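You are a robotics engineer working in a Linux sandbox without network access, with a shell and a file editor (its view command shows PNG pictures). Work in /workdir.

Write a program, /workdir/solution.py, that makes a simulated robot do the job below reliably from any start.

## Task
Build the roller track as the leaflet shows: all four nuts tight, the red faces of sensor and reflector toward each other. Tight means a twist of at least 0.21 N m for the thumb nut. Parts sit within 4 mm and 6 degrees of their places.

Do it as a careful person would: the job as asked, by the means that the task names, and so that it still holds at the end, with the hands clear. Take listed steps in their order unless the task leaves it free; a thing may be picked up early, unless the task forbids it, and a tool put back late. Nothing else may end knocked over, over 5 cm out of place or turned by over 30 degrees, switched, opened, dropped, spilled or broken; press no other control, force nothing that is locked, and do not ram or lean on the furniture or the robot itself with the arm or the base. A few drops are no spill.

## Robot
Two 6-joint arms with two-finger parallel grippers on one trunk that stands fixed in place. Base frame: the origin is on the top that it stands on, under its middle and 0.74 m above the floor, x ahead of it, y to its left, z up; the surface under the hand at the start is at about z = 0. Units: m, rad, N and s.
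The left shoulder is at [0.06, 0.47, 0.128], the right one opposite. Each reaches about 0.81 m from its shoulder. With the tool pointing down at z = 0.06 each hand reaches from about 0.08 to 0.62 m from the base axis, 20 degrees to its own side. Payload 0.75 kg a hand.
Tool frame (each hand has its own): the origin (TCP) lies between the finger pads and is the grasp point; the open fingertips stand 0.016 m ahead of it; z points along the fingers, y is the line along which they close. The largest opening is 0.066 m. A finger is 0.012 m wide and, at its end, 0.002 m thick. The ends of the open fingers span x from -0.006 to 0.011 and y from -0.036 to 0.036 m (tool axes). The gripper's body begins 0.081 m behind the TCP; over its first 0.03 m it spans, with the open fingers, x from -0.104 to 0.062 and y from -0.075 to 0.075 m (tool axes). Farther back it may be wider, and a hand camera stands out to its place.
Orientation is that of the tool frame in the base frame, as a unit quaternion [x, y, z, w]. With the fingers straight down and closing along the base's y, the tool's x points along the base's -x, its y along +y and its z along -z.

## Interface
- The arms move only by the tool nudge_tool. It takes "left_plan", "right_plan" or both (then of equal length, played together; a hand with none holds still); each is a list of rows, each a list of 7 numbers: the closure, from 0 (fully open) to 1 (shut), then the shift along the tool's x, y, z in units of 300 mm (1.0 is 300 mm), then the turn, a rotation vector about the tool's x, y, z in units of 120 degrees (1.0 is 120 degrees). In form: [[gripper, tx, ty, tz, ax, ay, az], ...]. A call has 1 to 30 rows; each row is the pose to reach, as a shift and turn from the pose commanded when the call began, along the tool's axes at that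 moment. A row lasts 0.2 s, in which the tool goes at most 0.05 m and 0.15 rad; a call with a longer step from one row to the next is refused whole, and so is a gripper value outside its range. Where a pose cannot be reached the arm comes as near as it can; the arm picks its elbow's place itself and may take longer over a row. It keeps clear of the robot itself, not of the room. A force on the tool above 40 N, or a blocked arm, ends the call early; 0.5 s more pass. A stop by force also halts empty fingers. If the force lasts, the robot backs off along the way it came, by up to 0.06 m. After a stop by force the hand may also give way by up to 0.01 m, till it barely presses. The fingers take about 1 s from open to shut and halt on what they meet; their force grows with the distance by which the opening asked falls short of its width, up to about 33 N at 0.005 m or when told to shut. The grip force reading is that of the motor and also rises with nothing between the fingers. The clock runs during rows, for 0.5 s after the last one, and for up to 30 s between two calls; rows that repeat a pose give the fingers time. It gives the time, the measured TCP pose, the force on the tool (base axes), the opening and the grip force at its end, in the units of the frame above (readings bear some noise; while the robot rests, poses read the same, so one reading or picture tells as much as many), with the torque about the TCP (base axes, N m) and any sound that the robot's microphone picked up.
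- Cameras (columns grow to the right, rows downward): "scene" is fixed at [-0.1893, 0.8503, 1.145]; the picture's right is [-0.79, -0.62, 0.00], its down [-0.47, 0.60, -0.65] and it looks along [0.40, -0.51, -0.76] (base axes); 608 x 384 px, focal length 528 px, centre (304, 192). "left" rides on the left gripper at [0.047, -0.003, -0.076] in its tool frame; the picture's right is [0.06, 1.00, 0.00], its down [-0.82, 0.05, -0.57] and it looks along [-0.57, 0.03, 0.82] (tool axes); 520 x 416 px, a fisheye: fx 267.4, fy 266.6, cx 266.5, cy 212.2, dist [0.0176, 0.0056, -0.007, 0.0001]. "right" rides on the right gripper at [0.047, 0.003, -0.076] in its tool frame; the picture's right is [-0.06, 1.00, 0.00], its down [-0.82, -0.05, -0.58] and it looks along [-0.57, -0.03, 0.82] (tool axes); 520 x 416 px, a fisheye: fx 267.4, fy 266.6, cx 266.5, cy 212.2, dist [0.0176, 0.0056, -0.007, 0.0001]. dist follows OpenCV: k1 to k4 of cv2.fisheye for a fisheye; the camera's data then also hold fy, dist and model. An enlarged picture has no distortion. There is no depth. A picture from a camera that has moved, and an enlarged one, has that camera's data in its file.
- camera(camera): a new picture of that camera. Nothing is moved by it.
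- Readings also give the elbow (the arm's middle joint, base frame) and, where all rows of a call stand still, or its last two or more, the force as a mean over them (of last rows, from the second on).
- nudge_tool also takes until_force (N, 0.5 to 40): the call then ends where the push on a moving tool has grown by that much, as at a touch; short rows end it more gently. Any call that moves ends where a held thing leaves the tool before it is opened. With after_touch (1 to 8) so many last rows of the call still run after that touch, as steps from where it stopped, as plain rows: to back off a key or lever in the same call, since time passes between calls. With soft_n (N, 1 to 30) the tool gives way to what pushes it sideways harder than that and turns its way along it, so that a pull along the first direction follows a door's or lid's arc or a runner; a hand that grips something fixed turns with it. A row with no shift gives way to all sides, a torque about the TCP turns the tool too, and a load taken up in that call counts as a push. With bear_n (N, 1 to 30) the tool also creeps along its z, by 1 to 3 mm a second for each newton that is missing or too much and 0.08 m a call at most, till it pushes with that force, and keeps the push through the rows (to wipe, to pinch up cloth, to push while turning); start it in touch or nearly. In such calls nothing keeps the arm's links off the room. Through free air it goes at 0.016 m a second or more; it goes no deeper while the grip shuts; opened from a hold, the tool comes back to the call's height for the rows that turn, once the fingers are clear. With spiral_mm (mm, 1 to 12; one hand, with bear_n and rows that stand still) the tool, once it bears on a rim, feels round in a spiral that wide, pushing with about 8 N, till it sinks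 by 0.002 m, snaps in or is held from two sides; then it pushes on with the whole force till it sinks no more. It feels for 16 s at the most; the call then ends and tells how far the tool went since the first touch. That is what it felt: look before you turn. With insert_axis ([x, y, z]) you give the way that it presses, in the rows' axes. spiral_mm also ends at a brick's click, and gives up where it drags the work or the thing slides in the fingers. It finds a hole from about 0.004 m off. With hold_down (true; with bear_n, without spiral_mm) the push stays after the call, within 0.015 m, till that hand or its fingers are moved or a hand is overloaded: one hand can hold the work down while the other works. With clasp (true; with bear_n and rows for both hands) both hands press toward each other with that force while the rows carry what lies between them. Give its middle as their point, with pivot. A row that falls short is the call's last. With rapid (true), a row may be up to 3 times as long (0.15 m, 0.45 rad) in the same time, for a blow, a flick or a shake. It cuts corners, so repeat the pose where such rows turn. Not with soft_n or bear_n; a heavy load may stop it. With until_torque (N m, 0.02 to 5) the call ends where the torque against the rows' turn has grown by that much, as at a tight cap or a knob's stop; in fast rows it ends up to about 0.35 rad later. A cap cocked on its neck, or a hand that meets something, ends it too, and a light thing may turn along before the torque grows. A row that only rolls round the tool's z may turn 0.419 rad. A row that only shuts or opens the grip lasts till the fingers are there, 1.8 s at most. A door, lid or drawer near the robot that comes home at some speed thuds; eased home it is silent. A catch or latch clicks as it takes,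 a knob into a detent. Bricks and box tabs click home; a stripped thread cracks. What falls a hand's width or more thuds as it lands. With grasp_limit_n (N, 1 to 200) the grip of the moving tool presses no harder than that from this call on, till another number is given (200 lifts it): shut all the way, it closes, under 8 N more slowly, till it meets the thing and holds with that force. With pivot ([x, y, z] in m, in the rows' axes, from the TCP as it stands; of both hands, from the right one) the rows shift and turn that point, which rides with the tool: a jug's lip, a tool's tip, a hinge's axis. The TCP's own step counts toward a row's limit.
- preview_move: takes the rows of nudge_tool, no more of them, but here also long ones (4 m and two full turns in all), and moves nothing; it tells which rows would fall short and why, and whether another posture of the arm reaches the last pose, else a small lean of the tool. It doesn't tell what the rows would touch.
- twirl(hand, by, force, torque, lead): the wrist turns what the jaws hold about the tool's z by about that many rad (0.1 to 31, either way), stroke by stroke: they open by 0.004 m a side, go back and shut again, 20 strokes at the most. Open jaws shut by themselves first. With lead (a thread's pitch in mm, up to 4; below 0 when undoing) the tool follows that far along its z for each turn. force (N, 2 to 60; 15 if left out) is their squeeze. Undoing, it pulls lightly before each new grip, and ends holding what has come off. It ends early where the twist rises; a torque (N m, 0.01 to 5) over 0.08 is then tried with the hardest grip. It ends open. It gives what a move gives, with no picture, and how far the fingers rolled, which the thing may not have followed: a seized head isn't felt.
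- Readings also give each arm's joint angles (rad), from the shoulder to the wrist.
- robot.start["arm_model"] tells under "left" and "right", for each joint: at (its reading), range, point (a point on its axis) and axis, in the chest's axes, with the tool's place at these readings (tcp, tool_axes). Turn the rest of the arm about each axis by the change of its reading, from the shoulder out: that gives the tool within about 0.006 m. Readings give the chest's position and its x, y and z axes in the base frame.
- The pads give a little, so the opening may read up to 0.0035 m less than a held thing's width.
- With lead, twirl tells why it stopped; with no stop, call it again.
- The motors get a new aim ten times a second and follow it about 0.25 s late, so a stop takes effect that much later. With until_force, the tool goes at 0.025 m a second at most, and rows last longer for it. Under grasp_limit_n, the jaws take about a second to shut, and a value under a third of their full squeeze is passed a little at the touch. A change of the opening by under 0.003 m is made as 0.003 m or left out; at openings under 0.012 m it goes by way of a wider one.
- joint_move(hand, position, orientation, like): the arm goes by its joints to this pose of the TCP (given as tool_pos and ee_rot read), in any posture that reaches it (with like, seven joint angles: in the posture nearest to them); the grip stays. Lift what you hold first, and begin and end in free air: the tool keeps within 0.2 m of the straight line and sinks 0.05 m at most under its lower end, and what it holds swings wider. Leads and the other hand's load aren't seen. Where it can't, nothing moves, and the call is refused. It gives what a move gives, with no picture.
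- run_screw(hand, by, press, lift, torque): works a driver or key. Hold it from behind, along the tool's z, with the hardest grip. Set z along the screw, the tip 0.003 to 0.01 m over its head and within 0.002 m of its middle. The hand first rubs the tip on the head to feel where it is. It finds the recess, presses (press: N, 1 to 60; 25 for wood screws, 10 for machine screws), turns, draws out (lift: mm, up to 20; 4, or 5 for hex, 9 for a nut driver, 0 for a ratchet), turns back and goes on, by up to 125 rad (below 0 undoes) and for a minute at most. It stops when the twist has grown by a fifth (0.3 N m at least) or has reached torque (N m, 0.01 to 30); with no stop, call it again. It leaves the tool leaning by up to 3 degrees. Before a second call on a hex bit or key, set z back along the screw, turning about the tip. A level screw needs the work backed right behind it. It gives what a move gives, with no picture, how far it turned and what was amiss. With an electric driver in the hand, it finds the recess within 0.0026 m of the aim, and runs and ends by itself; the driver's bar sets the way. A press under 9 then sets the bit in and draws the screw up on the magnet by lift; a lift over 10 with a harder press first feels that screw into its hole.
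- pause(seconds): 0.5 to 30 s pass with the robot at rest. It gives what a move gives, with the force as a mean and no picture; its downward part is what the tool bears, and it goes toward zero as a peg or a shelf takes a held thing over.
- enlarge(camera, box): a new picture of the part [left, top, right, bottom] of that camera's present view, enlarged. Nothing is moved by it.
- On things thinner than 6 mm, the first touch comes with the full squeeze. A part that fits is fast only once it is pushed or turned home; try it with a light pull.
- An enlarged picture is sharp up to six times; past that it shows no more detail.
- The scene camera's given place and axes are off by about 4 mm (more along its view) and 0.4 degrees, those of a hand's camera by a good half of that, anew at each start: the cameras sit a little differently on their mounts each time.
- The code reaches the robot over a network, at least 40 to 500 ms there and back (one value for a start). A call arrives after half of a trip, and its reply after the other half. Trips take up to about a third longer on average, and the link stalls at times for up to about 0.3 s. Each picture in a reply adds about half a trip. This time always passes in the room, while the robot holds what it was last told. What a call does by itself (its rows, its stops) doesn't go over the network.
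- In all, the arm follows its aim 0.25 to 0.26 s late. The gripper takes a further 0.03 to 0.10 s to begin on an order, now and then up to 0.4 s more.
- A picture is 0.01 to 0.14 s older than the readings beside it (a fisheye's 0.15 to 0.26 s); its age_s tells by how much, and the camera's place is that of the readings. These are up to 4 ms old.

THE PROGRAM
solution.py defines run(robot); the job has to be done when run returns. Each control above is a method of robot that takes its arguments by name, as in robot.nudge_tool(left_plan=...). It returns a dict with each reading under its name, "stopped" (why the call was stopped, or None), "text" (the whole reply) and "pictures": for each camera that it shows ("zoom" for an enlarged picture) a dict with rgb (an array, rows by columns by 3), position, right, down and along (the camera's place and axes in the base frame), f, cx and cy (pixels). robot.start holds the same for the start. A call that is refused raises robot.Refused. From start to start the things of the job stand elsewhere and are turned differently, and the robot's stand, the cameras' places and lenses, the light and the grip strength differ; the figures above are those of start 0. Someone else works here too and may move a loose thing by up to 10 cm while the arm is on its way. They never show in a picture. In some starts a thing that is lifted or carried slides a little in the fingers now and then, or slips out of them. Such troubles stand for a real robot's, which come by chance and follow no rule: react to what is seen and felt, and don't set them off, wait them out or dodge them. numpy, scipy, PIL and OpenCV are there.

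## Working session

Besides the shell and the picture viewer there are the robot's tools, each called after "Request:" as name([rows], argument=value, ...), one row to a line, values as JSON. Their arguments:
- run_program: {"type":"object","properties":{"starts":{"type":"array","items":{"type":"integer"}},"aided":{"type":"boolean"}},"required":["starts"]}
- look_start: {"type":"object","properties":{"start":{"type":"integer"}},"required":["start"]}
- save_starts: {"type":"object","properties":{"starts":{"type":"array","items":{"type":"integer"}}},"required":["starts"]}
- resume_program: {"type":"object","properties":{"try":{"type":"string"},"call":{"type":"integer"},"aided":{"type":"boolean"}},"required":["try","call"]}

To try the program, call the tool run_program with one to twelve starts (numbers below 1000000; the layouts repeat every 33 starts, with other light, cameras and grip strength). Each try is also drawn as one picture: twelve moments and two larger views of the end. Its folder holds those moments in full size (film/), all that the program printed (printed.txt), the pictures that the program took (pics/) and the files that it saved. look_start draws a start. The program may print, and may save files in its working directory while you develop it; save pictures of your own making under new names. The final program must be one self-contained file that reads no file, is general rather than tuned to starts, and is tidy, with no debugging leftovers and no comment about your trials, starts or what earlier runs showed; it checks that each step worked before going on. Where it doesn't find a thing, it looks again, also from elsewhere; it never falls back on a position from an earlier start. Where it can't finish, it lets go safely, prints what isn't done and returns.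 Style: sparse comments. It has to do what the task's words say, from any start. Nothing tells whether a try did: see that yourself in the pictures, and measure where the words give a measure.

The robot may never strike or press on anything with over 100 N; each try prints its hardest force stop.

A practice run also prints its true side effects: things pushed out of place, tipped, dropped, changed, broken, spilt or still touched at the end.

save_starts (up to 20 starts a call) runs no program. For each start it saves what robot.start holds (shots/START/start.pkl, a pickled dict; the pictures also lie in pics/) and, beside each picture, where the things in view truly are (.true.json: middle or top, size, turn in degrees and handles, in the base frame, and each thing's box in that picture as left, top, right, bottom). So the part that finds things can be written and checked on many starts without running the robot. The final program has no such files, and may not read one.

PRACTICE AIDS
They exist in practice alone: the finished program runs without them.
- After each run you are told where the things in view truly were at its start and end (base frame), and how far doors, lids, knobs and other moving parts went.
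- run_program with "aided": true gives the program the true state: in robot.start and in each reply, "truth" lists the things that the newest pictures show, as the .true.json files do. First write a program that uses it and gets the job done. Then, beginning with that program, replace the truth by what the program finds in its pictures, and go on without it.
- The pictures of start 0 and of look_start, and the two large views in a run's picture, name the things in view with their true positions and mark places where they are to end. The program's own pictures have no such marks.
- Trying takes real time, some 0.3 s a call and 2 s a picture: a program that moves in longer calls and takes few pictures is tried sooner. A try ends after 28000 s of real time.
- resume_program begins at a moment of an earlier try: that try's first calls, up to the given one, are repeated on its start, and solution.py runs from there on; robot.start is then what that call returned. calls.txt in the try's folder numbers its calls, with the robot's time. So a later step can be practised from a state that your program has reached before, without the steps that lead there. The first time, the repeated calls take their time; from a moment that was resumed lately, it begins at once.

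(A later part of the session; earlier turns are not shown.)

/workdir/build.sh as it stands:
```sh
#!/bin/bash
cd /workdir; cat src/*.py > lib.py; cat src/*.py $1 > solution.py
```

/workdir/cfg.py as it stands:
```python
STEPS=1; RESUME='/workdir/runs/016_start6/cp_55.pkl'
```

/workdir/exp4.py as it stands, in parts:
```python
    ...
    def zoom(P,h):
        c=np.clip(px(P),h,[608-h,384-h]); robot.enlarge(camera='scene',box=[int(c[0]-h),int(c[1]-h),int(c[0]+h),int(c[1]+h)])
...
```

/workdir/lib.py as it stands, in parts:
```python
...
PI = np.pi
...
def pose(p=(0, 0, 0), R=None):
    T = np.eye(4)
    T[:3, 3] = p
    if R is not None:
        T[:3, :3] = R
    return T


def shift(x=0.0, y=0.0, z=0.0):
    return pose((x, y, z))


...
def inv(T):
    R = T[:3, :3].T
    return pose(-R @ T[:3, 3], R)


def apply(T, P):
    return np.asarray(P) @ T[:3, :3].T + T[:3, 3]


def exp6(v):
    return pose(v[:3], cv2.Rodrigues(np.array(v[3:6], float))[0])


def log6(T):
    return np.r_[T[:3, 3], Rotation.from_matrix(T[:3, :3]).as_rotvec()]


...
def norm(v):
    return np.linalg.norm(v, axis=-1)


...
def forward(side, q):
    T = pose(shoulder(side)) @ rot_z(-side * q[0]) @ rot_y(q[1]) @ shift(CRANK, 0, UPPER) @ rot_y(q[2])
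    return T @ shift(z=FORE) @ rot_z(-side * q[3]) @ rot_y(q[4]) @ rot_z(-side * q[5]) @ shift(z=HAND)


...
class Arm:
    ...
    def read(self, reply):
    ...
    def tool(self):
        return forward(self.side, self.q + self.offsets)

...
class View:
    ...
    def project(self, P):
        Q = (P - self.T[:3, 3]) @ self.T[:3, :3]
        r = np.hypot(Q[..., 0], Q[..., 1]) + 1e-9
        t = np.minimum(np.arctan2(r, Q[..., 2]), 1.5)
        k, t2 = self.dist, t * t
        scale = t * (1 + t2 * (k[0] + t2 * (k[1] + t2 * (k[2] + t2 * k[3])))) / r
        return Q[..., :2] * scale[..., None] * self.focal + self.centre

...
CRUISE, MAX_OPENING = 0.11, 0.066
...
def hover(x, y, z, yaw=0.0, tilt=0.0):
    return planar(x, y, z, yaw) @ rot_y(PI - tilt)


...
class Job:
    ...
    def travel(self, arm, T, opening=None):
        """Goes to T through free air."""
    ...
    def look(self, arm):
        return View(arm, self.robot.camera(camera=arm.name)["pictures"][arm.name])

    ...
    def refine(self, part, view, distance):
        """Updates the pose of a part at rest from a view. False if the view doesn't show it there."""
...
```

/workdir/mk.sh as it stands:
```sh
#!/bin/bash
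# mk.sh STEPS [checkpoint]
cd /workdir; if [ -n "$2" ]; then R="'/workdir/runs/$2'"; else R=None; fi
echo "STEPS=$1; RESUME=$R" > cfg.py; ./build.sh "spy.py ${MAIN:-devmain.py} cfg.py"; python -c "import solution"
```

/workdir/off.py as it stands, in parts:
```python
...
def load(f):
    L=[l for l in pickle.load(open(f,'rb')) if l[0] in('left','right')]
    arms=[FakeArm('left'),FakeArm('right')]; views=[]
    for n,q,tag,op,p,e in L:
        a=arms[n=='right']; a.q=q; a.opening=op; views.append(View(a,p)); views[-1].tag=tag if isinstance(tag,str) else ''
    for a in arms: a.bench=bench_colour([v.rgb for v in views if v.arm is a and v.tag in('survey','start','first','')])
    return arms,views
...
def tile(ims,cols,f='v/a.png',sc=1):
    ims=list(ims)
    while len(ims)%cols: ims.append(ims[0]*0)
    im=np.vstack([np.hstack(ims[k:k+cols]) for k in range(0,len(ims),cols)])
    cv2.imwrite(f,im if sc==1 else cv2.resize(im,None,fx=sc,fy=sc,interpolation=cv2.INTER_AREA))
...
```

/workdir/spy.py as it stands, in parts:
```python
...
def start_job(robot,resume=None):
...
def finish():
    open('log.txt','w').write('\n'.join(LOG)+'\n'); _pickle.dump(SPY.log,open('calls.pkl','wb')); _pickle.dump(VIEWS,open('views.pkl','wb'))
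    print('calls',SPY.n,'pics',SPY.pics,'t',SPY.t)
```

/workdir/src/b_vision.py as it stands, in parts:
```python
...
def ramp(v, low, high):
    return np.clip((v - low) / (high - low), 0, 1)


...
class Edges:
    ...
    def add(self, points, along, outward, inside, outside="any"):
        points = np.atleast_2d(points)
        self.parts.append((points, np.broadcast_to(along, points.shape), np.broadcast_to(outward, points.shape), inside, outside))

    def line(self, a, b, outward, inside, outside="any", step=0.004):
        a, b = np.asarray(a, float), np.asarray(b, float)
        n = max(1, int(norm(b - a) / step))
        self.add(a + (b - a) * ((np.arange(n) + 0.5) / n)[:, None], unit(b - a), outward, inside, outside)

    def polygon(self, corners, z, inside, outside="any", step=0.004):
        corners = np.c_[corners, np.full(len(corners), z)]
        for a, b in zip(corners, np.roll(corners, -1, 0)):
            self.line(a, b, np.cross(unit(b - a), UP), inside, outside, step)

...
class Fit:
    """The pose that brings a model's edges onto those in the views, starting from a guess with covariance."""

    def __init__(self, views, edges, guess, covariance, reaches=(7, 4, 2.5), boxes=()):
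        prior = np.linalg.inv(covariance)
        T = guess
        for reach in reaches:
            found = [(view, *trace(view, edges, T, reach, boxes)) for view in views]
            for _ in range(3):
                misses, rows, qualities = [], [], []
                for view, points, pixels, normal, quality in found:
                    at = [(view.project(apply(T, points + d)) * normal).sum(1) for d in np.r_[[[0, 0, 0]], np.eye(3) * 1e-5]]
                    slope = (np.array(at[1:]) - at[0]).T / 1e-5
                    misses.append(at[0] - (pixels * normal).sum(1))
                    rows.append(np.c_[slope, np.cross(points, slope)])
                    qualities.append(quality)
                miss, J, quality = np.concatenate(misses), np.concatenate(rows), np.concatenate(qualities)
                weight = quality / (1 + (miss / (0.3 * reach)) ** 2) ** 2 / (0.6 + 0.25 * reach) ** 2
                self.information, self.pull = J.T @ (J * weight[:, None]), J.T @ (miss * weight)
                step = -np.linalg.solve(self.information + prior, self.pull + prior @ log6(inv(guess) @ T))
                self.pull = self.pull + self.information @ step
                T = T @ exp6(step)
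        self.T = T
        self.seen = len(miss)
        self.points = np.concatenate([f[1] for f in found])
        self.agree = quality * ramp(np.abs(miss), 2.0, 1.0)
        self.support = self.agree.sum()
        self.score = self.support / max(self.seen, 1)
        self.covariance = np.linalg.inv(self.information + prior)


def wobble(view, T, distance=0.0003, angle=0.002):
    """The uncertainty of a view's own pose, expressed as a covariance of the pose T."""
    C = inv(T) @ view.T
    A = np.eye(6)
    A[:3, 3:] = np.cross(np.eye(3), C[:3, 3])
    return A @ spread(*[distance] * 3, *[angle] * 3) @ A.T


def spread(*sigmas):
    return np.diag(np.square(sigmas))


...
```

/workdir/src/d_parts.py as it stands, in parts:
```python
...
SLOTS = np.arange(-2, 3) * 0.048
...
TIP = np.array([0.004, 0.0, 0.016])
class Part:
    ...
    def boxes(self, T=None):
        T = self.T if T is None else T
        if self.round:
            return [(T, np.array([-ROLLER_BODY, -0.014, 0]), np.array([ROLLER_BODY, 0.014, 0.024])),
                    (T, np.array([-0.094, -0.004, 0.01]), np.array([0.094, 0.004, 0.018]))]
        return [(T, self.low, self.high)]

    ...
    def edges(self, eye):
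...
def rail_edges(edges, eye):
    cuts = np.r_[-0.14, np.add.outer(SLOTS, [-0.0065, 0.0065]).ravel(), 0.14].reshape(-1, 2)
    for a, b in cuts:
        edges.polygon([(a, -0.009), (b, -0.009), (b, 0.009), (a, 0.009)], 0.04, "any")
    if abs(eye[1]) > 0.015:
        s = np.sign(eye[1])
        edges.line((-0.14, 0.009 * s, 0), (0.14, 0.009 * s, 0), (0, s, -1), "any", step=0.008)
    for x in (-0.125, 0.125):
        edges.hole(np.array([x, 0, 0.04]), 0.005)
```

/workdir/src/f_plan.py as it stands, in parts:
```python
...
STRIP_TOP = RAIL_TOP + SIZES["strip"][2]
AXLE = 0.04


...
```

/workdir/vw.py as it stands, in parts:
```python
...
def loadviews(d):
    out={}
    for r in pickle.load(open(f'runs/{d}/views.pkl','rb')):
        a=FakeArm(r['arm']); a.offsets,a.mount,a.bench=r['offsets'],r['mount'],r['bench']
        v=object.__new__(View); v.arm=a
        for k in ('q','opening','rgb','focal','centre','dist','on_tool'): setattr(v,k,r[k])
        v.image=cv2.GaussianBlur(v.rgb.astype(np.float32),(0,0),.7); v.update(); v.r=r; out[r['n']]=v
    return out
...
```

```bash
cd /workdir && cat runs/019_start6/log.txt | cut -c1-200
```

```text
66 zero mean [ 0.1 -0.  -0.   0.4  0.3  0.2  0.1  0.1 -0.2 -0.1 -0.4 -0. ] sd [0.1 0.1 0.  0.5 0.4 1.1 0.2 0.6 0.9 0.1 1.  1.2]
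66    x [0.2 0.1 0.1 0.1 0.3 0.1 0.1 0.1 0.1 0.1] 
   y [-0.1 -0.1  0.  -0.1  0.1 -0.1 -0.  -0.  -0.1  0. ] 
   z [-0.1 -0.1  0.  -0.1  0.  -0.1 -0.  -0.   0.   0. ]
80 down3 1row mean [ 0.  -0.3  2.9  0.2  0.3 -0.5 -0.5  1.   8.   0.1 -9.4 -0. ] sd [0.4 0.4 1.2 1.3 1.5 0.7 0.8 1.7 4.1 0.5 2.4 0.8]
80    x [ 0.9 -0.3  0.5 -0.5  0.5 -0.  -0.1  0.2  0.7 -0.9  0.6 -0.1  0.1 -0.1] 
   y [-0.8  0.3 -0.3  0.5 -0.6  0.1 -0.2 -0.1 -0.5 -0.5 -0.5 -0.2 -1.3  0.1] 
   z [0.6 4.  1.7 5.9 0.7 2.1 2.  2.8 2.8 3.3 3.5 2.2 3.6 2.6]
86 zero mean [-0.   0.   0.2 -0.8 -0.7 -0.4 -0.1  0.7 -0.5  0.2  0.9  0.3] sd [0.1 0.  0.1 1.1 1.  0.6 0.2 0.8 1.2 0.3 1.8 0.7]
86    x [-0.1  0.  -0.1 -0.  -0.1 -0. ] 
   y [-0. -0. -0.  0.  0. -0.] 
   z [0.3 0.2 0.1 0.2 0.2 0.1]
100 down1 1row mean [-0.1  0.   1.1 -0.3 -0.1 -0.2 -0.1  0.4  3.1  0.2 -3.2  0. ] sd [0.4 0.3 0.9 1.8 1.4 0.1 0.4 1.  3.  0.8 1.7 0.4]
100    x [ 0.3 -0.2  0.5 -0.  -0.7  0.2  0.   0.2  0.3 -0.5  0.2  0.1 -0.9  0.2] 
   y [-0.1  0.  -0.4  0.1  0.4 -0.2 -0.  -0.2 -0.2  0.4 -0.1 -0.1  0.6 -0.3] 
   z [0.5 0.5 0.7 0.3 2.9 0.3 0.2 0.8 1.3 2.1 0.3 0.7 2.3 0.8]
114 down3 6row mean [-0.1 -0.2  2.9  0.2  0.1 -0.4 -0.4  2.2  6.4 -0.1 -8.8  0. ] sd [0.4 0.4 0.7 1.2 1.1 0.8 0.6 2.2 3.2 0.3 2.2 0.6]
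114    x [ 0.2 -0.1  0.2  0.2 -0.4 -0.5 -0.1 -0.3  0.1 -0.  -0.3  0.7  0.3 -0.8] 
   y [-0.2 -0.  -0.3 -0.5  0.  -0.5 -1.   0.5 -0.2  0.   0.1 -0.5 -0.3  0.5] 
   z [2.3 3.  3.8 1.2 3.4 3.4 3.6 2.7 3.3 2.2 2.8 3.3 2.8 3.2]
138 up3 mean [ 0.   0.1 -2.6 -0.5 -0.7  0.3  0.3 -1.  -7.1  0.   9.1 -0. ] sd [0.5 0.3 1.1 1.3 1.7 0.6 0.6 1.4 3.3 0.5 2.2 0.7]
138    x [-0.3 -1.3  0.2 -1.1 -0.4  0.3  0.6  0.1  0.1 -0.4  0.2  0.1 -0.5 -0.4 -0.1  0.2 -0.3  0.1 -0.2  1.1  0.5 -0.  -0.5  0.9] 
   y [ 0.2  1.  -0.2  0.7  0.4 -0.1 -0.6  0.1  0.   0.3 -0.1 -0.3  0.5  0.1  0.4 -0.2  0.1  0.3 -0.1  0.  -0.3  0.9  0.3  0.1] 
   z [ 0.2 -0.  -2.  -0.1 -0.7 -2.6 -3.  -2.3 -2.5 -1.6 -2.7 -2.  -4.3 -2.3 -1.9 -3.9 -1.8 -3.5 -4.  -4.1 -2.5 -1.5 -3.6 -3.5]
152 diag mean [ 0.9  1.   1.3  0.9  1.2 -0.2  2.8  0.1  4.1 -0.1 -5.7  3.1] sd [0.4 0.5 0.5 1.2 1.1 0.1 1.3 0.6 2.1 0.8 2.3 1.3]
152    x [0.8 1.8 1.  1.5 1.2 0.4 1.2 0.7 0.7 1.1 1.2 0.4 0.6 1.1] 
   y [0.2 0.6 0.1 1.3 1.5 0.4 0.7 0.6 0.8 1.8 0.5 0.5 0.8 1.7] 
   z [-0.6 -0.3 -0.1  1.5  1.4  0.9  1.1  0.8  2.   0.8  0.2  1.6  1.7  2. ]
166 diag until mean [ 1.   0.8  2.  -0.1 -0.  -0.5  2.5  2.8  2.4  0.  -5.1  3. ] sd [0.4 0.5 0.5 0.6 0.9 0.8 1.2 1.4 2.1 1.  1.2 1.2]
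166    x [1.1 0.4 1.4 1.5 1.1 1.1 1.2 0.3 0.9 0.6 0.9 1.7 1.  0.5] 
   y [ 1.8  0.6  0.4  0.3  1.4  0.9  0.7  1.   0.9 -0.3  1.2  1.5  0.4  0.5] 
   z [2.1 2.  2.7 2.  1.5 3.  2.1 2.2 2.1 1.1 2.4 2.1 2.2 1.3]
```

```bash
cd /workdir
cat > exp7.py <<'E'
def run(robot):
    job=start_job(robot,RESUME); arm=job.arms[0]; R=job.robot
    rail=min((p for p in job.cell.parts if p.kind=='rail'),key=lambda p:p.T[1,3]); out=[]
    for d,z,tilt in ((.1,.1,20),(.04,.11,0),(-.03,.11,0)):
        c=rail.middle
        job.travel(arm,hover(c[0]-.024,c[1]-d,z,PI/2,np.radians(tilt)),MAX_OPENING)
        v=job.look(arm); job.refine(rail,v,.002)
        for P in ([0,0,.033],):
            u=v.project(apply(rail.T,np.array([P])))[0]
            p=R.enlarge(camera='left',box=[int(u[0]-60),int(u[1]-40),int(u[0]+60),int(u[1]+40)])['pictures']['zoom']
            axes=np.array([p[k] for k in ('right','down','along')]).T
            out.append((p,inv(rail.T)@v.tool@inv(forward(1,arm.q))@pose(p['position'],axes)))
    _pickle.dump(out,open('zoom.pkl','wb'))
    finish()
E
MAIN=exp7.py ./mk.sh 1 016_start6/cp_55.pkl
```

```text
(no output)
```

Request:
resume_program(try="016_start6", call=55)

```text
start 6: the program ran to its end; ended at 91 s after 9 calls; force stops 0; side effects: none; picture: runs/020_start6/film.png
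truly, at the start (base frame, m): slotted rail middle [0.354, 0.154, 0.02], turned 0.0 degrees; guide strip middle [0.402, 0.242, 0.008], turned 1.0 degrees; slotted rail middle [0.444, 0.203, 0.02], turned -179.0 degrees; guide strip middle [0.372, 0.287, 0.008], turned -1.0 degrees; plain roller middle [0.3, -0.452, 0.024], turned -93.0 degrees; plain roller middle [0.232, -0.615, 0.014], turned 82.0 degrees; plain roller middle [0.595, -0.376, 0.014], turned -87.0 degrees; brake roller middle [0.305, -0.356, 0.024], turned -93.0 degrees; plain roller middle [0.302, -0.404, 0.024], turned -93.0 degrees; light sensor middle [0.497, 0.369, 0.038], turned -102.0 degrees; reflector middle [0.403, 0.379, 0.038], turned -139.0 degrees; end stop middle [0.316, 0.357, 0.031], turned 71.0 degrees; thumb nut middle [0.607, -0.469, 0.009], turned -127.0 degrees; thumb nut middle [0.477, -0.222, 0.009], turned -97.0 degrees; thumb nut middle [0.507, -0.441, 0.009], turned -5.0 degrees; roller cradle middle [0.302, -0.404, 0.014], turned -93.0 degrees
truly, at the end (base frame, m): slotted rail middle [0.354, 0.154, 0.02], turned 0.0 degrees; guide strip middle [0.402, 0.242, 0.008], turned 1.0 degrees; slotted rail middle [0.444, 0.203, 0.02], turned -179.0 degrees; guide strip middle [0.372, 0.287, 0.008], turned -1.0 degrees; plain roller middle [0.3, -0.452, 0.024], turned -93.0 degrees; plain roller middle [0.232, -0.615, 0.014], turned 82.0 degrees; plain roller middle [0.595, -0.376, 0.014], turned -87.0 degrees; brake roller middle [0.305, -0.356, 0.024], turned -93.0 degrees; plain roller middle [0.302, -0.404, 0.024], turned -93.0 degrees; light sensor middle [0.497, 0.369, 0.038], turned -102.0 degrees; reflector middle [0.403, 0.379, 0.038], turned -139.0 degrees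; end stop middle [0.316, 0.357, 0.031], turned 71.0 degrees; thumb nut middle [0.607, -0.469, 0.009], turned -127.0 degrees; thumb nut middle [0.477, -0.222, 0.009], turned -97.0 degrees; thumb nut middle [0.529, -0.507, 0.009], turned 78.0 degrees; thumb nut middle [0.507, -0.441, 0.009], turned -5.0 degrees
calls 64 pics 3 t 90.5
```

```bash
cd /workdir && cat runs/020_start6/log.txt | cut -c1-200; cat > t42.py <<'E'
from off import *
Z=pickle.load(open('runs/020_start6/zoom.pkl','rb')); ims=[]
print({k:v for k,v in Z[0][0].items() if k!='rgb'},Z[0][0]['rgb'].shape)
def rect(p,T,P):
    Q=(P-T[:3,3])@T[:3,:3]; uv=Q[...,:2]/Q[...,2:]*p['f']+[p['cx']-.5,p['cy']-.5]
    return cv2.remap(p['rgb'][...,::-1].copy(),uv.astype('f4'),None,cv2.INTER_CUBIC)
a,b=np.meshgrid(np.arange(-.02,.02,.0001),np.arange(0,.03,.0001))
p,T=Z[0]; s=np.sign(T[1,3]); ims.append(rect(p,T,np.stack([a,0*a+.009*s,.045-b],-1)))
p,T=Z[1]; ims.append(rect(p,T,np.stack([a,0*a+.009*s,.045-b],-1)))
p,T=Z[2]; ims.append(rect(p,T,np.stack([a,b-.015,0*a+.04],-1)))
ims=[np.clip(i*1.5,0,255).astype('u1') for i in ims]
for i in ims:
    for k in range(0,400,50): i[:6,k]=(0,0,255); i[k:k+1,:6]=(0,0,255)
tile(ims,3)
E
python t42.py
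```

```text
57 refine rail 91 0.86 [ 0.7  0.8  0.1  0.6 -0.7  7.6]
60 refine rail 94 0.68 [-0.8  0.3 -0.2 -0.1  0.1 -1.8]
63 refine rail 166 0.81 [ 0.3 -0.4 -0.6 -0.3 -1.1 -3.1]
{'position': array([ 0.3, -0. ,  0.1]), 'right': array([-1. , -0.1, -0.1]), 'down': array([-0.1,  0.6,  0.8]), 'along': array([-0. ,  0.8, -0.6]), 'f': 1111.9, 'cx': 403.8, 'cy': 287.2, 'age_s': 0.246} (520, 520, 3)
```

View /workdir/v/a.png

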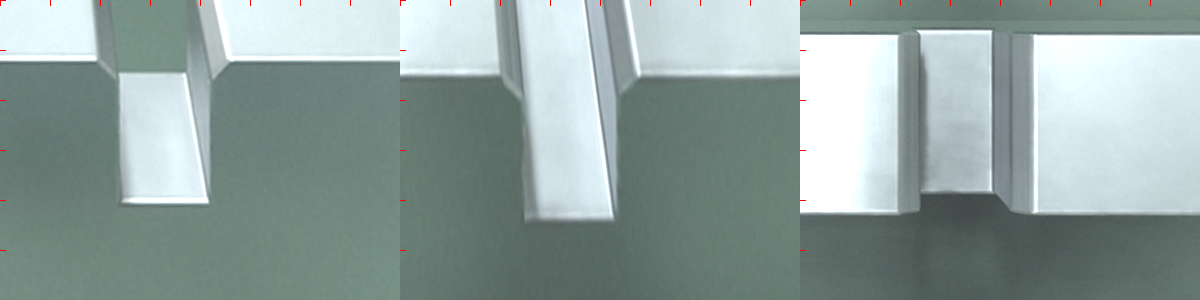

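```bash
cd /workdir
python - <<'E'
import re
def sub(f,a,b):
    s=open(f).read(); assert a in s,(f,a); open(f,'w').write(s.replace(a,b,1))
sub('src/b_vision.py','reaches=(7, 4, 2.5), boxes=()):\n        prior = np.linalg.inv(covariance)\n        T = guess','reaches=(7, 4, 2.5), boxes=(), start=None):\n        prior = np.linalg.inv(covariance)\n        T = guess if start is None else start')
sub('src/b_vision.py','        self.covariance = np.linalg.inv(self.information + prior)\n','''        self.covariance = np.linalg.inv(self.information + prior)
        change = log6(inv(guess) @ T)
        self.merit = self.support - 0.3 * self.seen - 0.5 * change @ prior @ change
''')
sub('src/d_parts.py','''    if abs(eye[1]) > 0.015:
        s = np.sign(eye[1])''','''    for x in SLOTS[norm(np.c_[SLOTS, 0 * SLOTS, 0 * SLOTS + 0.04] - eye) < 0.16]:
        slope = (eye[0] - x) / (eye[2] - 0.04)
        for s in (1, -1):
            if s * slope < 0.5:
                edges.line((x + 0.0045 * s, -0.009, 0.038), (x + 0.0045 * s, 0.009, 0.038), (s, 0, 0), "any")
            if abs(slope) < 0.45 and abs(eye[1]) < 0.03:
                ends = np.clip(np.array([-0.004, 0.004]) - 0.012 * slope, -0.004, 0.004) + x
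                edges.line((ends[0], 0.009 * s, 0.026), (ends[1], 0.009 * s, 0.026), (0, s, 0), "any", step=0.0012)
    if abs(eye[1]) > 0.015:
        s = np.sign(eye[1])''')
sub('src/f_plan.py','AXLE = 0.04\n','AXLE = 0.042\n')
E
cat >> src/e_find.py <<'E'
def in_fingers(part, held, view, last):
    """Fits a part that the tool took at the pose held. Gives the fit and whether the part has slid since."""
    tips = held @ shift(*TIP)
    A = np.zeros((6, 6))
    A[:3, :3] = A[3:, 3:] = tips[:3, :3]
    A[:3, 3:] = np.cross(np.eye(3), tips[:3, 3]) @ tips[:3, :3]
    A[3] *= not part.round
    guess = view.tool @ inv(held)
    firm, loose = (A @ spread(*s) @ A.T + spread(*[1e-5] * 6)
                   for s in ((0.0009, 0.0006, 0.0009, 0.012, 0.03, 0.012), (0.01, 0.0007, 0.015, 0.02, 0.2, 0.06)))
    rng = np.random.default_rng(0)

    def search(covariance, best, count, reaches):
        for _ in range(count):
            start = best.T @ exp6(rng.multivariate_normal(np.zeros(6), covariance[1]))
            best = max(best, Fit([view], part.edges, guess, covariance[0], reaches, start=start), key=lambda fit: fit.merit)
        return best
    steady = max((Fit([view], part.edges, guess, firm, reaches, start=T) for T in (guess, view.tool @ inv(last))
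                  for reaches in ((10, 6, 4, 2.5), (4, 2.5))), key=lambda fit: fit.merit)
    steady = search((firm, firm * 0.5), steady, 6, (4, 2.5))
    slid = Fit([view], part.edges, guess, loose, (14, 9, 6, 4, 2.5), start=view.tool @ inv(last))
    if max(steady.score, slid.score) < GOOD:
        slid = search((loose, loose * 0.5), slid, 40, (14, 9, 6, 4, 2.5))
    slid = search((loose, firm), slid, 6, (4, 2.5))
    return (slid, True) if slid.merit > steady.merit + 0.08 * steady.seen + 2 else (steady, False)


GOOD = 0.6


E
./build.sh; cat > t40.py <<'E'
from vw import *
V=loadviews('018_start6'); ns=[n for n in V if V[n].r['held']]
h0=V[ns[0]].r['held'][1]; part=Part('rail',np.eye(4)); h=last=h0
L={l[0]:l for l in pickle.load(open('runs/018_start6/calls.pkl','rb'))}
for n in ns[:int(sys.argv[1])]:
    v=V[n]; t=time.time(); g=v.tool@inv(h0); f,slid=in_fingers(part,h,v,last); t=time.time()-t; last=inv(f.T)@v.tool
    if slid: h=last
    P=v.r['plate']; p=Fit([v],plate_edges,P,wobble(v,P,.001,.003),(5,3,2),part.boxes(f.T))
    E=apply(inv(p.T@shift(0,-.088,.08))@f.T,[[-.125,0,0],[.125,0,0]])*1e3; E=E[np.argsort(E[:,0])]-[[-125,0,0],[125,0,0]]
    print(n,len(L[n-1][2]['left_plan']),'%.2f %.1fs'%(f.score,t),'S'*slid,E.ravel()[[0,1,4,2,5]],log6(inv(g)@f.T)*1e3)
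E
python t40.py 42| cut -c1-140
```

```text
111 3 0.71 0.5s  [ 2.1  1.6  0.8 12.3 14.8] [ 0.7  0.1 -0.1 -3.1 -9.2 -2.3]
113 6 0.67 0.5s  [-0.3  0.1 -0.1  1.7  2.7] [ 0.9  0.2 -0.3 -3.  -9.2 -3.8]
115 6 0.65 0.4s  [-0.8 -0.2 -0.7 -4.4 -5.3] [  1.    0.1  -0.2  -1.3 -11.7  -2.8]
118 3 0.67 0.5s  [-1.6 -1.5  1.3  7.4  3.5] [ 0.7  0.  -0.2 -2.  -5.9 -0.1]
120 8 0.70 0.5s  [ 1.1  0.5  1.2 -0.8 -0. ] [  0.9   0.3  -0.4  -3.6 -12.   -3.3]
122 30 0.70 0.5s  [ 1.6  1.3  1.9 -1.9 -0.8] [  1.    0.3  -0.2  -2.  -10.6  -3.1]
125 4 0.67 0.4s  [-2.  -0.1  0.5  4.8  2.1] [ 0.9  0.  -0.2 -1.9 -5.7 -1.8]
127 7 0.68 0.5s  [-0.8 -1.5 -0.2  1.1 -1. ] [ 0.3 -0.1  0.2  0.9 -0.1  2.8]
129 30 0.71 0.5s  [ 3.  -0.4  0.5  0.3  2.9] [  0.8   0.2  -0.2  -2.7 -16.2  -1.1]
132 5 0.70 0.5s  [1.  1.4 1.5 8.8 9.5] [  0.9   0.3  -0.1  -4.1 -16.1  -2. ]
134 11 0.68 0.5s  [-0.1  1.2  0.5 -2.4 -3.1] [  1.1   0.2  -0.2  -2.7 -13.4   0.9]
137 4 0.70 0.5s  [-2.1  0.6  0.9  6.3  3.2] [  0.9   0.2  -0.2  -3.5 -14.8  -1.4]
139 8 0.71 0.5s  [-2.5  4.5  2.2  1.6  0.2] [  0.8   0.2  -0.4  -1.7 -16.8  -0.3]
141 30 0.68 0.5s  [-1.1  5.5  3.6 -2.1 -0.9] [  1.    0.3  -0.   -2.9 -30.6  -3.2]
144 5 0.67 0.5s  [-1.3  0.1 -0.8  5.2  4.8] [  1.3   0.4  -0.3  -2.1 -41.1  -3.5]
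146 8 0.66 0.5s  [-1.7 -4.8 -1.9  1.3 -2.3] [  0.7  -0.2  -0.1   1.5 -29.1   3. ]
149 4 0.69 0.5s  [-2.4 -0.3 -0.8  8.5  5.1] [  0.8   0.2  -0.5  -1.5 -32.1  -1.6]
151 9 0.66 0.5s  [-2.2 -1.1  1.1 -2.5 -2.3] [  1.2   0.1  -0.2  -4.9 -43.1   0.1]
154 3 0.69 0.5s  [-3.4  2.4  4.8  9.7  8.9] [  1.6   0.1  -0.5   1.1 -47.8  -1.3]
156 11 0.66 0.5s  [-1.1 -3.3 -1.7 -0.9 -2.5] [  1.   -0.2  -0.2   0.3 -43.6   3.6]
159 4 0.63 0.5s  [-0.2 -1.6  1.   7.2  4.7] [  1.2  -0.1   0.1  -1.3 -45.2   2.9]
161 8 0.65 0.5s  [ 2.3  3.5  2.2 -2.  -2.2] [  1.6   0.2  -0.1  -2.4 -56.1  -1. ]
163 30 0.66 0.5s  [ 4.4  4.7  2.6 -1.4 -2.1] [  1.7   0.3  -0.1  -4.2 -58.   -0.5]
166 5 0.68 0.5s  [-0.7 -0.3  2.1  6.6  6.7] [  1.5  -0.   -0.1  -3.3 -60.3   1.9]
168 9 0.67 0.5s  [-2.6 -3.3 -1.   1.6 -2.2] [  1.2  -0.1   0.2   2.1 -53.1   3.5]
170 30 0.67 0.5s  [-0.8 -2.  -0.6 -1.9 -2.1] [  1.6  -0.3  -0.2   0.  -60.5   3.3]
173 5 0.67 0.5s  [-4.3  2.1  2.   8.9  7.1] [  1.4   0.1  -0.5  -3.3 -63.1  -1.6]
175 10 0.66 0.4s  [-1.2 -0.3  0.3 -2.7 -5.1] [  1.4  -0.2  -0.    0.4 -56.9   2.9]
178 4 0.73 0.4s  [-0.2 -2.4 -1.  19.5 -3.5] [ 0.5 -0.  -0.8 -0.8 32.4  7. ]
180 10 0.62 0.5s  [-2.4  5.4  1.   4.3 -9.6] [  0.2   0.1  -0.5  -2.1 -13.6  -2.9]
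182 30 0.64 0.5s  [-1.4  7.   1.1  3.5 -9. ] [ 1.  -0.1 -0.5  2.3 -6.1 -3.8]
185 3 0.78 2.8s S [ 0.4 -2.9  0.5 14.3 -8.1] [ 1.3 -0.1 -2.4 -5.4 65.4 -0.3]
187 8 0.70 0.4s  [-0.3 -3.5  0.5  8.1 -8.4] [ 1.7 -0.3 -2.1 -6.1 46.1  0.3]
189 30 0.72 0.5s  [-0.7  2.   0.5  8.7 -8.6] [ 2.2 -0.1 -2.6 -8.8 48.7 -9.5]
192 5 0.80 0.4s  [ 0.2  0.6  0.5 17.7 -8.2] [ 2.  -0.3 -3.1 -7.  86.4 -5.3]
194 9 0.61 0.4s  [ -3.3   4.7   0.7   5.7 -12.9] [  1.1  -0.1  -2.6  -7.5  56.3 -10.7]
197 5 0.83 2.9s S [  1.9  -0.2  -0.3  75.1 -29.4] [ -6.1   0.3  14.9 -22.9 430.9 -15.8]
199 9 0.78 0.4s  [ -1.1   0.8  -0.3  66.7 -32.3] [ -6.    0.3  15.4 -19.8 407.  -17.1]
201 30 0.77 0.4s  [ -3.5   5.9   0.8  68.2 -31.2] [ -5.7   0.1  15.9 -16.4 414.8 -22.9]
204 5 0.88 0.5s  [ -3.    2.9   0.6  77.1 -28.5] [ -5.8   0.5  15.7 -16.9 418.4 -18.3]
206 8 0.85 0.4s  [ -4.7   5.6   3.3  68.2 -32.8] [ -5.2   0.4  17.2 -14.9 401.5 -18.7]
209 4 0.81 0.4s  [ -2.9   3.5   1.9  77.7 -30.7] [ -5.7  -0.4  15.7  -8.4 416.  -34.6]
```

```bash
cd /workdir && cat > t41.py <<'E'
from vw import *
V=loadviews('018_start6'); ns=[n for n in V if V[n].r['held']]
h0=V[ns[0]].r['held'][1]; part=Part('rail',np.eye(4)); ims=[]; h=last=h0
for n in ns[:42]:
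    v=V[n]; sc=3
    if n>160 or n in(111,144):
        f,slid=in_fingers(part,h,v,last); last=inv(f.T)@v.tool
        if slid: h=last
    if n not in (111,175,178,185,192,197): continue
    im=np.clip((v.rgb/v.arm.bench)**.7*[150,170,150]*1.5,0,255).astype('u1')[...,::-1].copy(); im=cv2.resize(im,None,fx=sc,fy=sc,interpolation=cv2.INTER_CUBIC)
    for u,a in zip(v.project(apply(f.T,f.points)),f.agree): cv2.circle(im,tuple(np.int32(np.round((u+.5)*sc-.5))),2,(0,0,255) if a<.5 else (255,0,0),-1)
    ims.append(im[:350*sc,235*sc:365*sc])
tile(ims,6,sc=.75)
E
python t41.py
```

```text
(no output)
```

View /workdir/v/a.png

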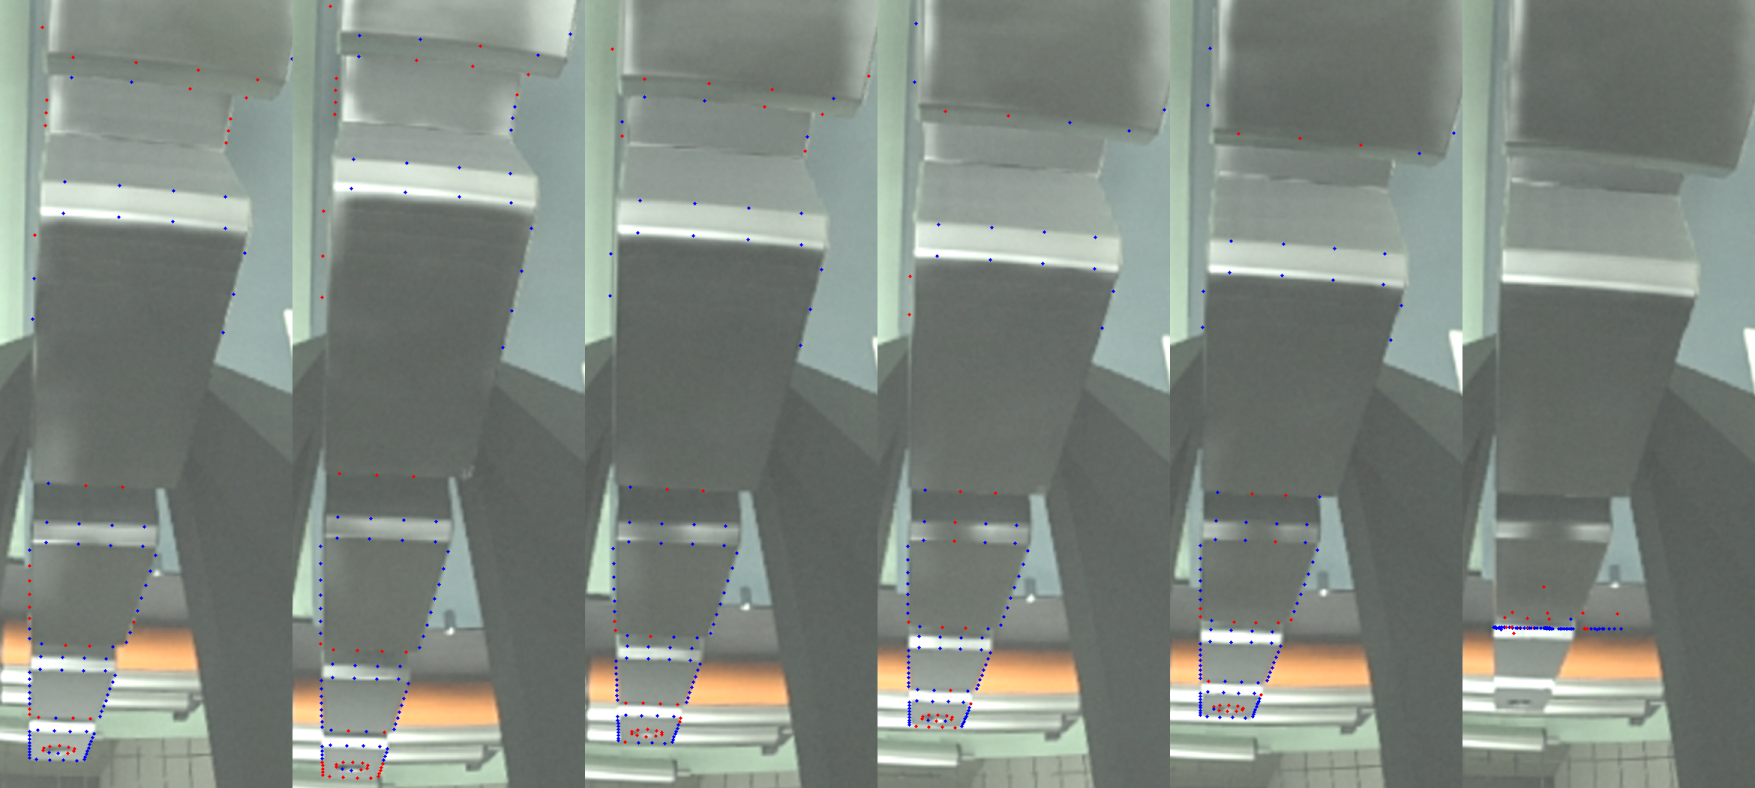

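```bash
cd /workdir && cat > ed.py <<'E'
def sub(f,a,b):
    f='/workdir/src/'+f; s=open(f).read(); assert s.count(a)==1,(f,s.count(a),a); open(f,'w').write(s.replace(a,b,1))
E
python - <<'E'
from ed import sub
sub('b_vision.py','''        change = log6(inv(guess) @ T)
        self.merit = self.support - 0.3 * self.seen - 0.5 * change @ prior @ change
''','''        pixels = np.concatenate([f[0].project(apply(T, f[1])) + 1000 * i for i, f in enumerate(found)])
        crowd = ramp(norm(pixels[:, None] - pixels), 3.5, 0).sum(1)
        change = log6(inv(guess) @ T)
        self.merit = ((self.agree - 0.2) / crowd).sum() - 0.5 * change @ prior @ change
''')
sub('d_parts.py','''    cuts = np.r_[-0.14, np.add.outer(SLOTS, [-0.0065, 0.0065]).ravel(), 0.14].reshape(-1, 2)
    for a, b in cuts:
        edges.polygon([(a, -0.009), (b, -0.009), (b, 0.009), (a, 0.009)], 0.04, "any")
''','''    cuts = np.r_[-0.1398, np.add.outer(SLOTS, [-0.0067, 0.0067]).ravel(), 0.1398].reshape(-1, 2)
    for a, b in cuts:
        step = 0.002 if norm(eye - [(a + b) / 2, 0, 0.04]) < 0.09 else 0.004
        edges.polygon([(a, -0.0088), (b, -0.0088), (b, 0.0088), (a, 0.0088)], 0.04, "any", step=step)
''')
sub('d_parts.py','(ends[0], 0.009 * s, 0.026), (ends[1], 0.009 * s, 0.026)','(ends[0], 0.0088 * s, 0.026), (ends[1], 0.0088 * s, 0.026)')
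sub('d_parts.py','(x + 0.0045 * s, -0.009, 0.038), (x + 0.0045 * s, 0.009, 0.038), (s, 0, 0), "any")','(x + 0.0045 * s, -0.008, 0.038), (x + 0.0045 * s, 0.008, 0.038), (s, 0, 0), "any", step=0.003)')
E
./build.sh; python t40.py 58| cut -c1-140 | awk 'NR<12 || NR%3==0'
```

```text
111 3 0.73 0.4s  [ 2.1  1.7  0.8 12.4 14.8] [ 0.7  0.2 -0.1 -0.7 -9.1 -2.4]
113 6 0.70 0.4s  [-0.3  0.  -0.1  1.7  2.7] [ 0.8  0.1 -0.2 -2.6 -9.4 -3.3]
115 6 0.67 0.4s  [-1.  -0.4 -0.7 -4.  -5.4] [ 0.8  0.1  0.  -2.  -9.9 -2.2]
118 3 0.69 0.4s  [-1.9 -1.3  1.3  7.9  3.6] [ 0.4  0.1  0.1 -0.6 -4.3 -0.9]
120 8 0.69 0.4s  [ 0.7  0.3  1.4  0.4 -0.7] [ 0.5  0.3 -0.1 -1.3 -4.5 -2.2]
122 30 0.70 0.3s  [ 1.5  1.1  1.9 -1.2 -1.2] [ 0.8  0.2 -0.1 -1.6 -6.  -2.4]
125 4 0.69 0.4s  [-2.1 -0.3  0.5  4.9  2.2] [ 0.8 -0.1 -0.  -1.4 -5.4 -1.1]
127 7 0.69 0.4s  [-0.4 -0.8 -0.5  0.1 -0.7] [ 0.7  0.1 -0.2 -3.4 -5.6 -1.9]
129 30 0.74 0.4s  [ 2.9 -0.5  0.5  0.4  3. ] [  0.8   0.2  -0.1  -1.6 -15.9  -0.8]
132 5 0.72 0.4s  [0.9 1.1 1.6 8.9 9.5] [  0.9   0.2  -0.1  -2.  -15.5  -0.3]
134 11 0.71 0.2s  [-0.1  1.3  0.5 -2.4 -2.9] [  1.1   0.1  -0.1  -2.3 -14.2   0.4]
137 4 0.72 0.3s  [-2.1  0.3  1.   6.2  3.2] [  0.9   0.1  -0.2  -1.9 -15.3   0.2]
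144 5 0.72 0.2s  [-1.6 -0.3 -0.5  6.7  3.7] [  1.    0.4  -0.1  -1.1 -30.2  -1.5]
151 9 0.73 0.2s  [-2.2 -0.9  1.1 -2.4 -2.1] [  1.2   0.3  -0.1  -1.4 -43.1  -0.7]
159 4 0.73 0.2s  [-0.1 -0.9  0.9  7.   4.8] [  1.3   0.2   0.1  -0.1 -46.6  -0.2]
166 5 0.75 0.2s  [-1.  -0.3  2.   7.2  6.7] [  1.2   0.    0.1  -2.8 -57.7   1.6]
173 5 0.75 0.2s  [-4.4  2.1  2.2  9.2  7.1] [  1.4   0.2  -0.4  -0.7 -61.7  -0.8]
180 10 0.75 0.2s  [-1.1  5.1  1.   0.9 -7. ] [  1.6  -0.1  -0.8   0.  -37.5  -0.9]
187 8 0.71 0.2s  [-0.  -2.9  0.3  7.4 -8. ] [ 2.  -0.1 -2.3 -5.4 42.  -2.6]
194 9 0.69 0.2s  [-1.3  4.6  0.7  0.8 -8.7] [ 3.3 -0.1 -2.9 -2.5 19.5 -9.2]
201 30 0.68 0.2s S [-1.   6.2  0.8  3.8 -7.6] [  6.6  -0.2  -4.9  -4.1  52.1 -13.3]
209 4 0.73 0.2s S [ 0.7  6.7  0.6  8.8 -7.7] [ 10.1  -0.5  -7.3  -6.8  34.  -40.3]
216 8 0.76 0.2s  [ -0.9   4.7   0.7   4.3 -12.4] [  9.6  -0.9  -7.1  -0.4  34.1 -55.1]
223 9 0.72 0.2s S [ -0.2   6.5   0.6   3.5 -11.6] [ 10.6  -0.7  -8.   -1.6  38.8 -81.4]
230 11 0.42 1.7s  [ -0.9  11.6   3.    4.5 -17.3] [  9.9  -1.4  -7.6   5.1  65.7 -93. ]
237 30 0.66 0.3s S [  2.7   3.4  -0.1  -5.8 -11.1] [ 14.   -0.4 -10.4 -19.6  10.1 -39.6]
```

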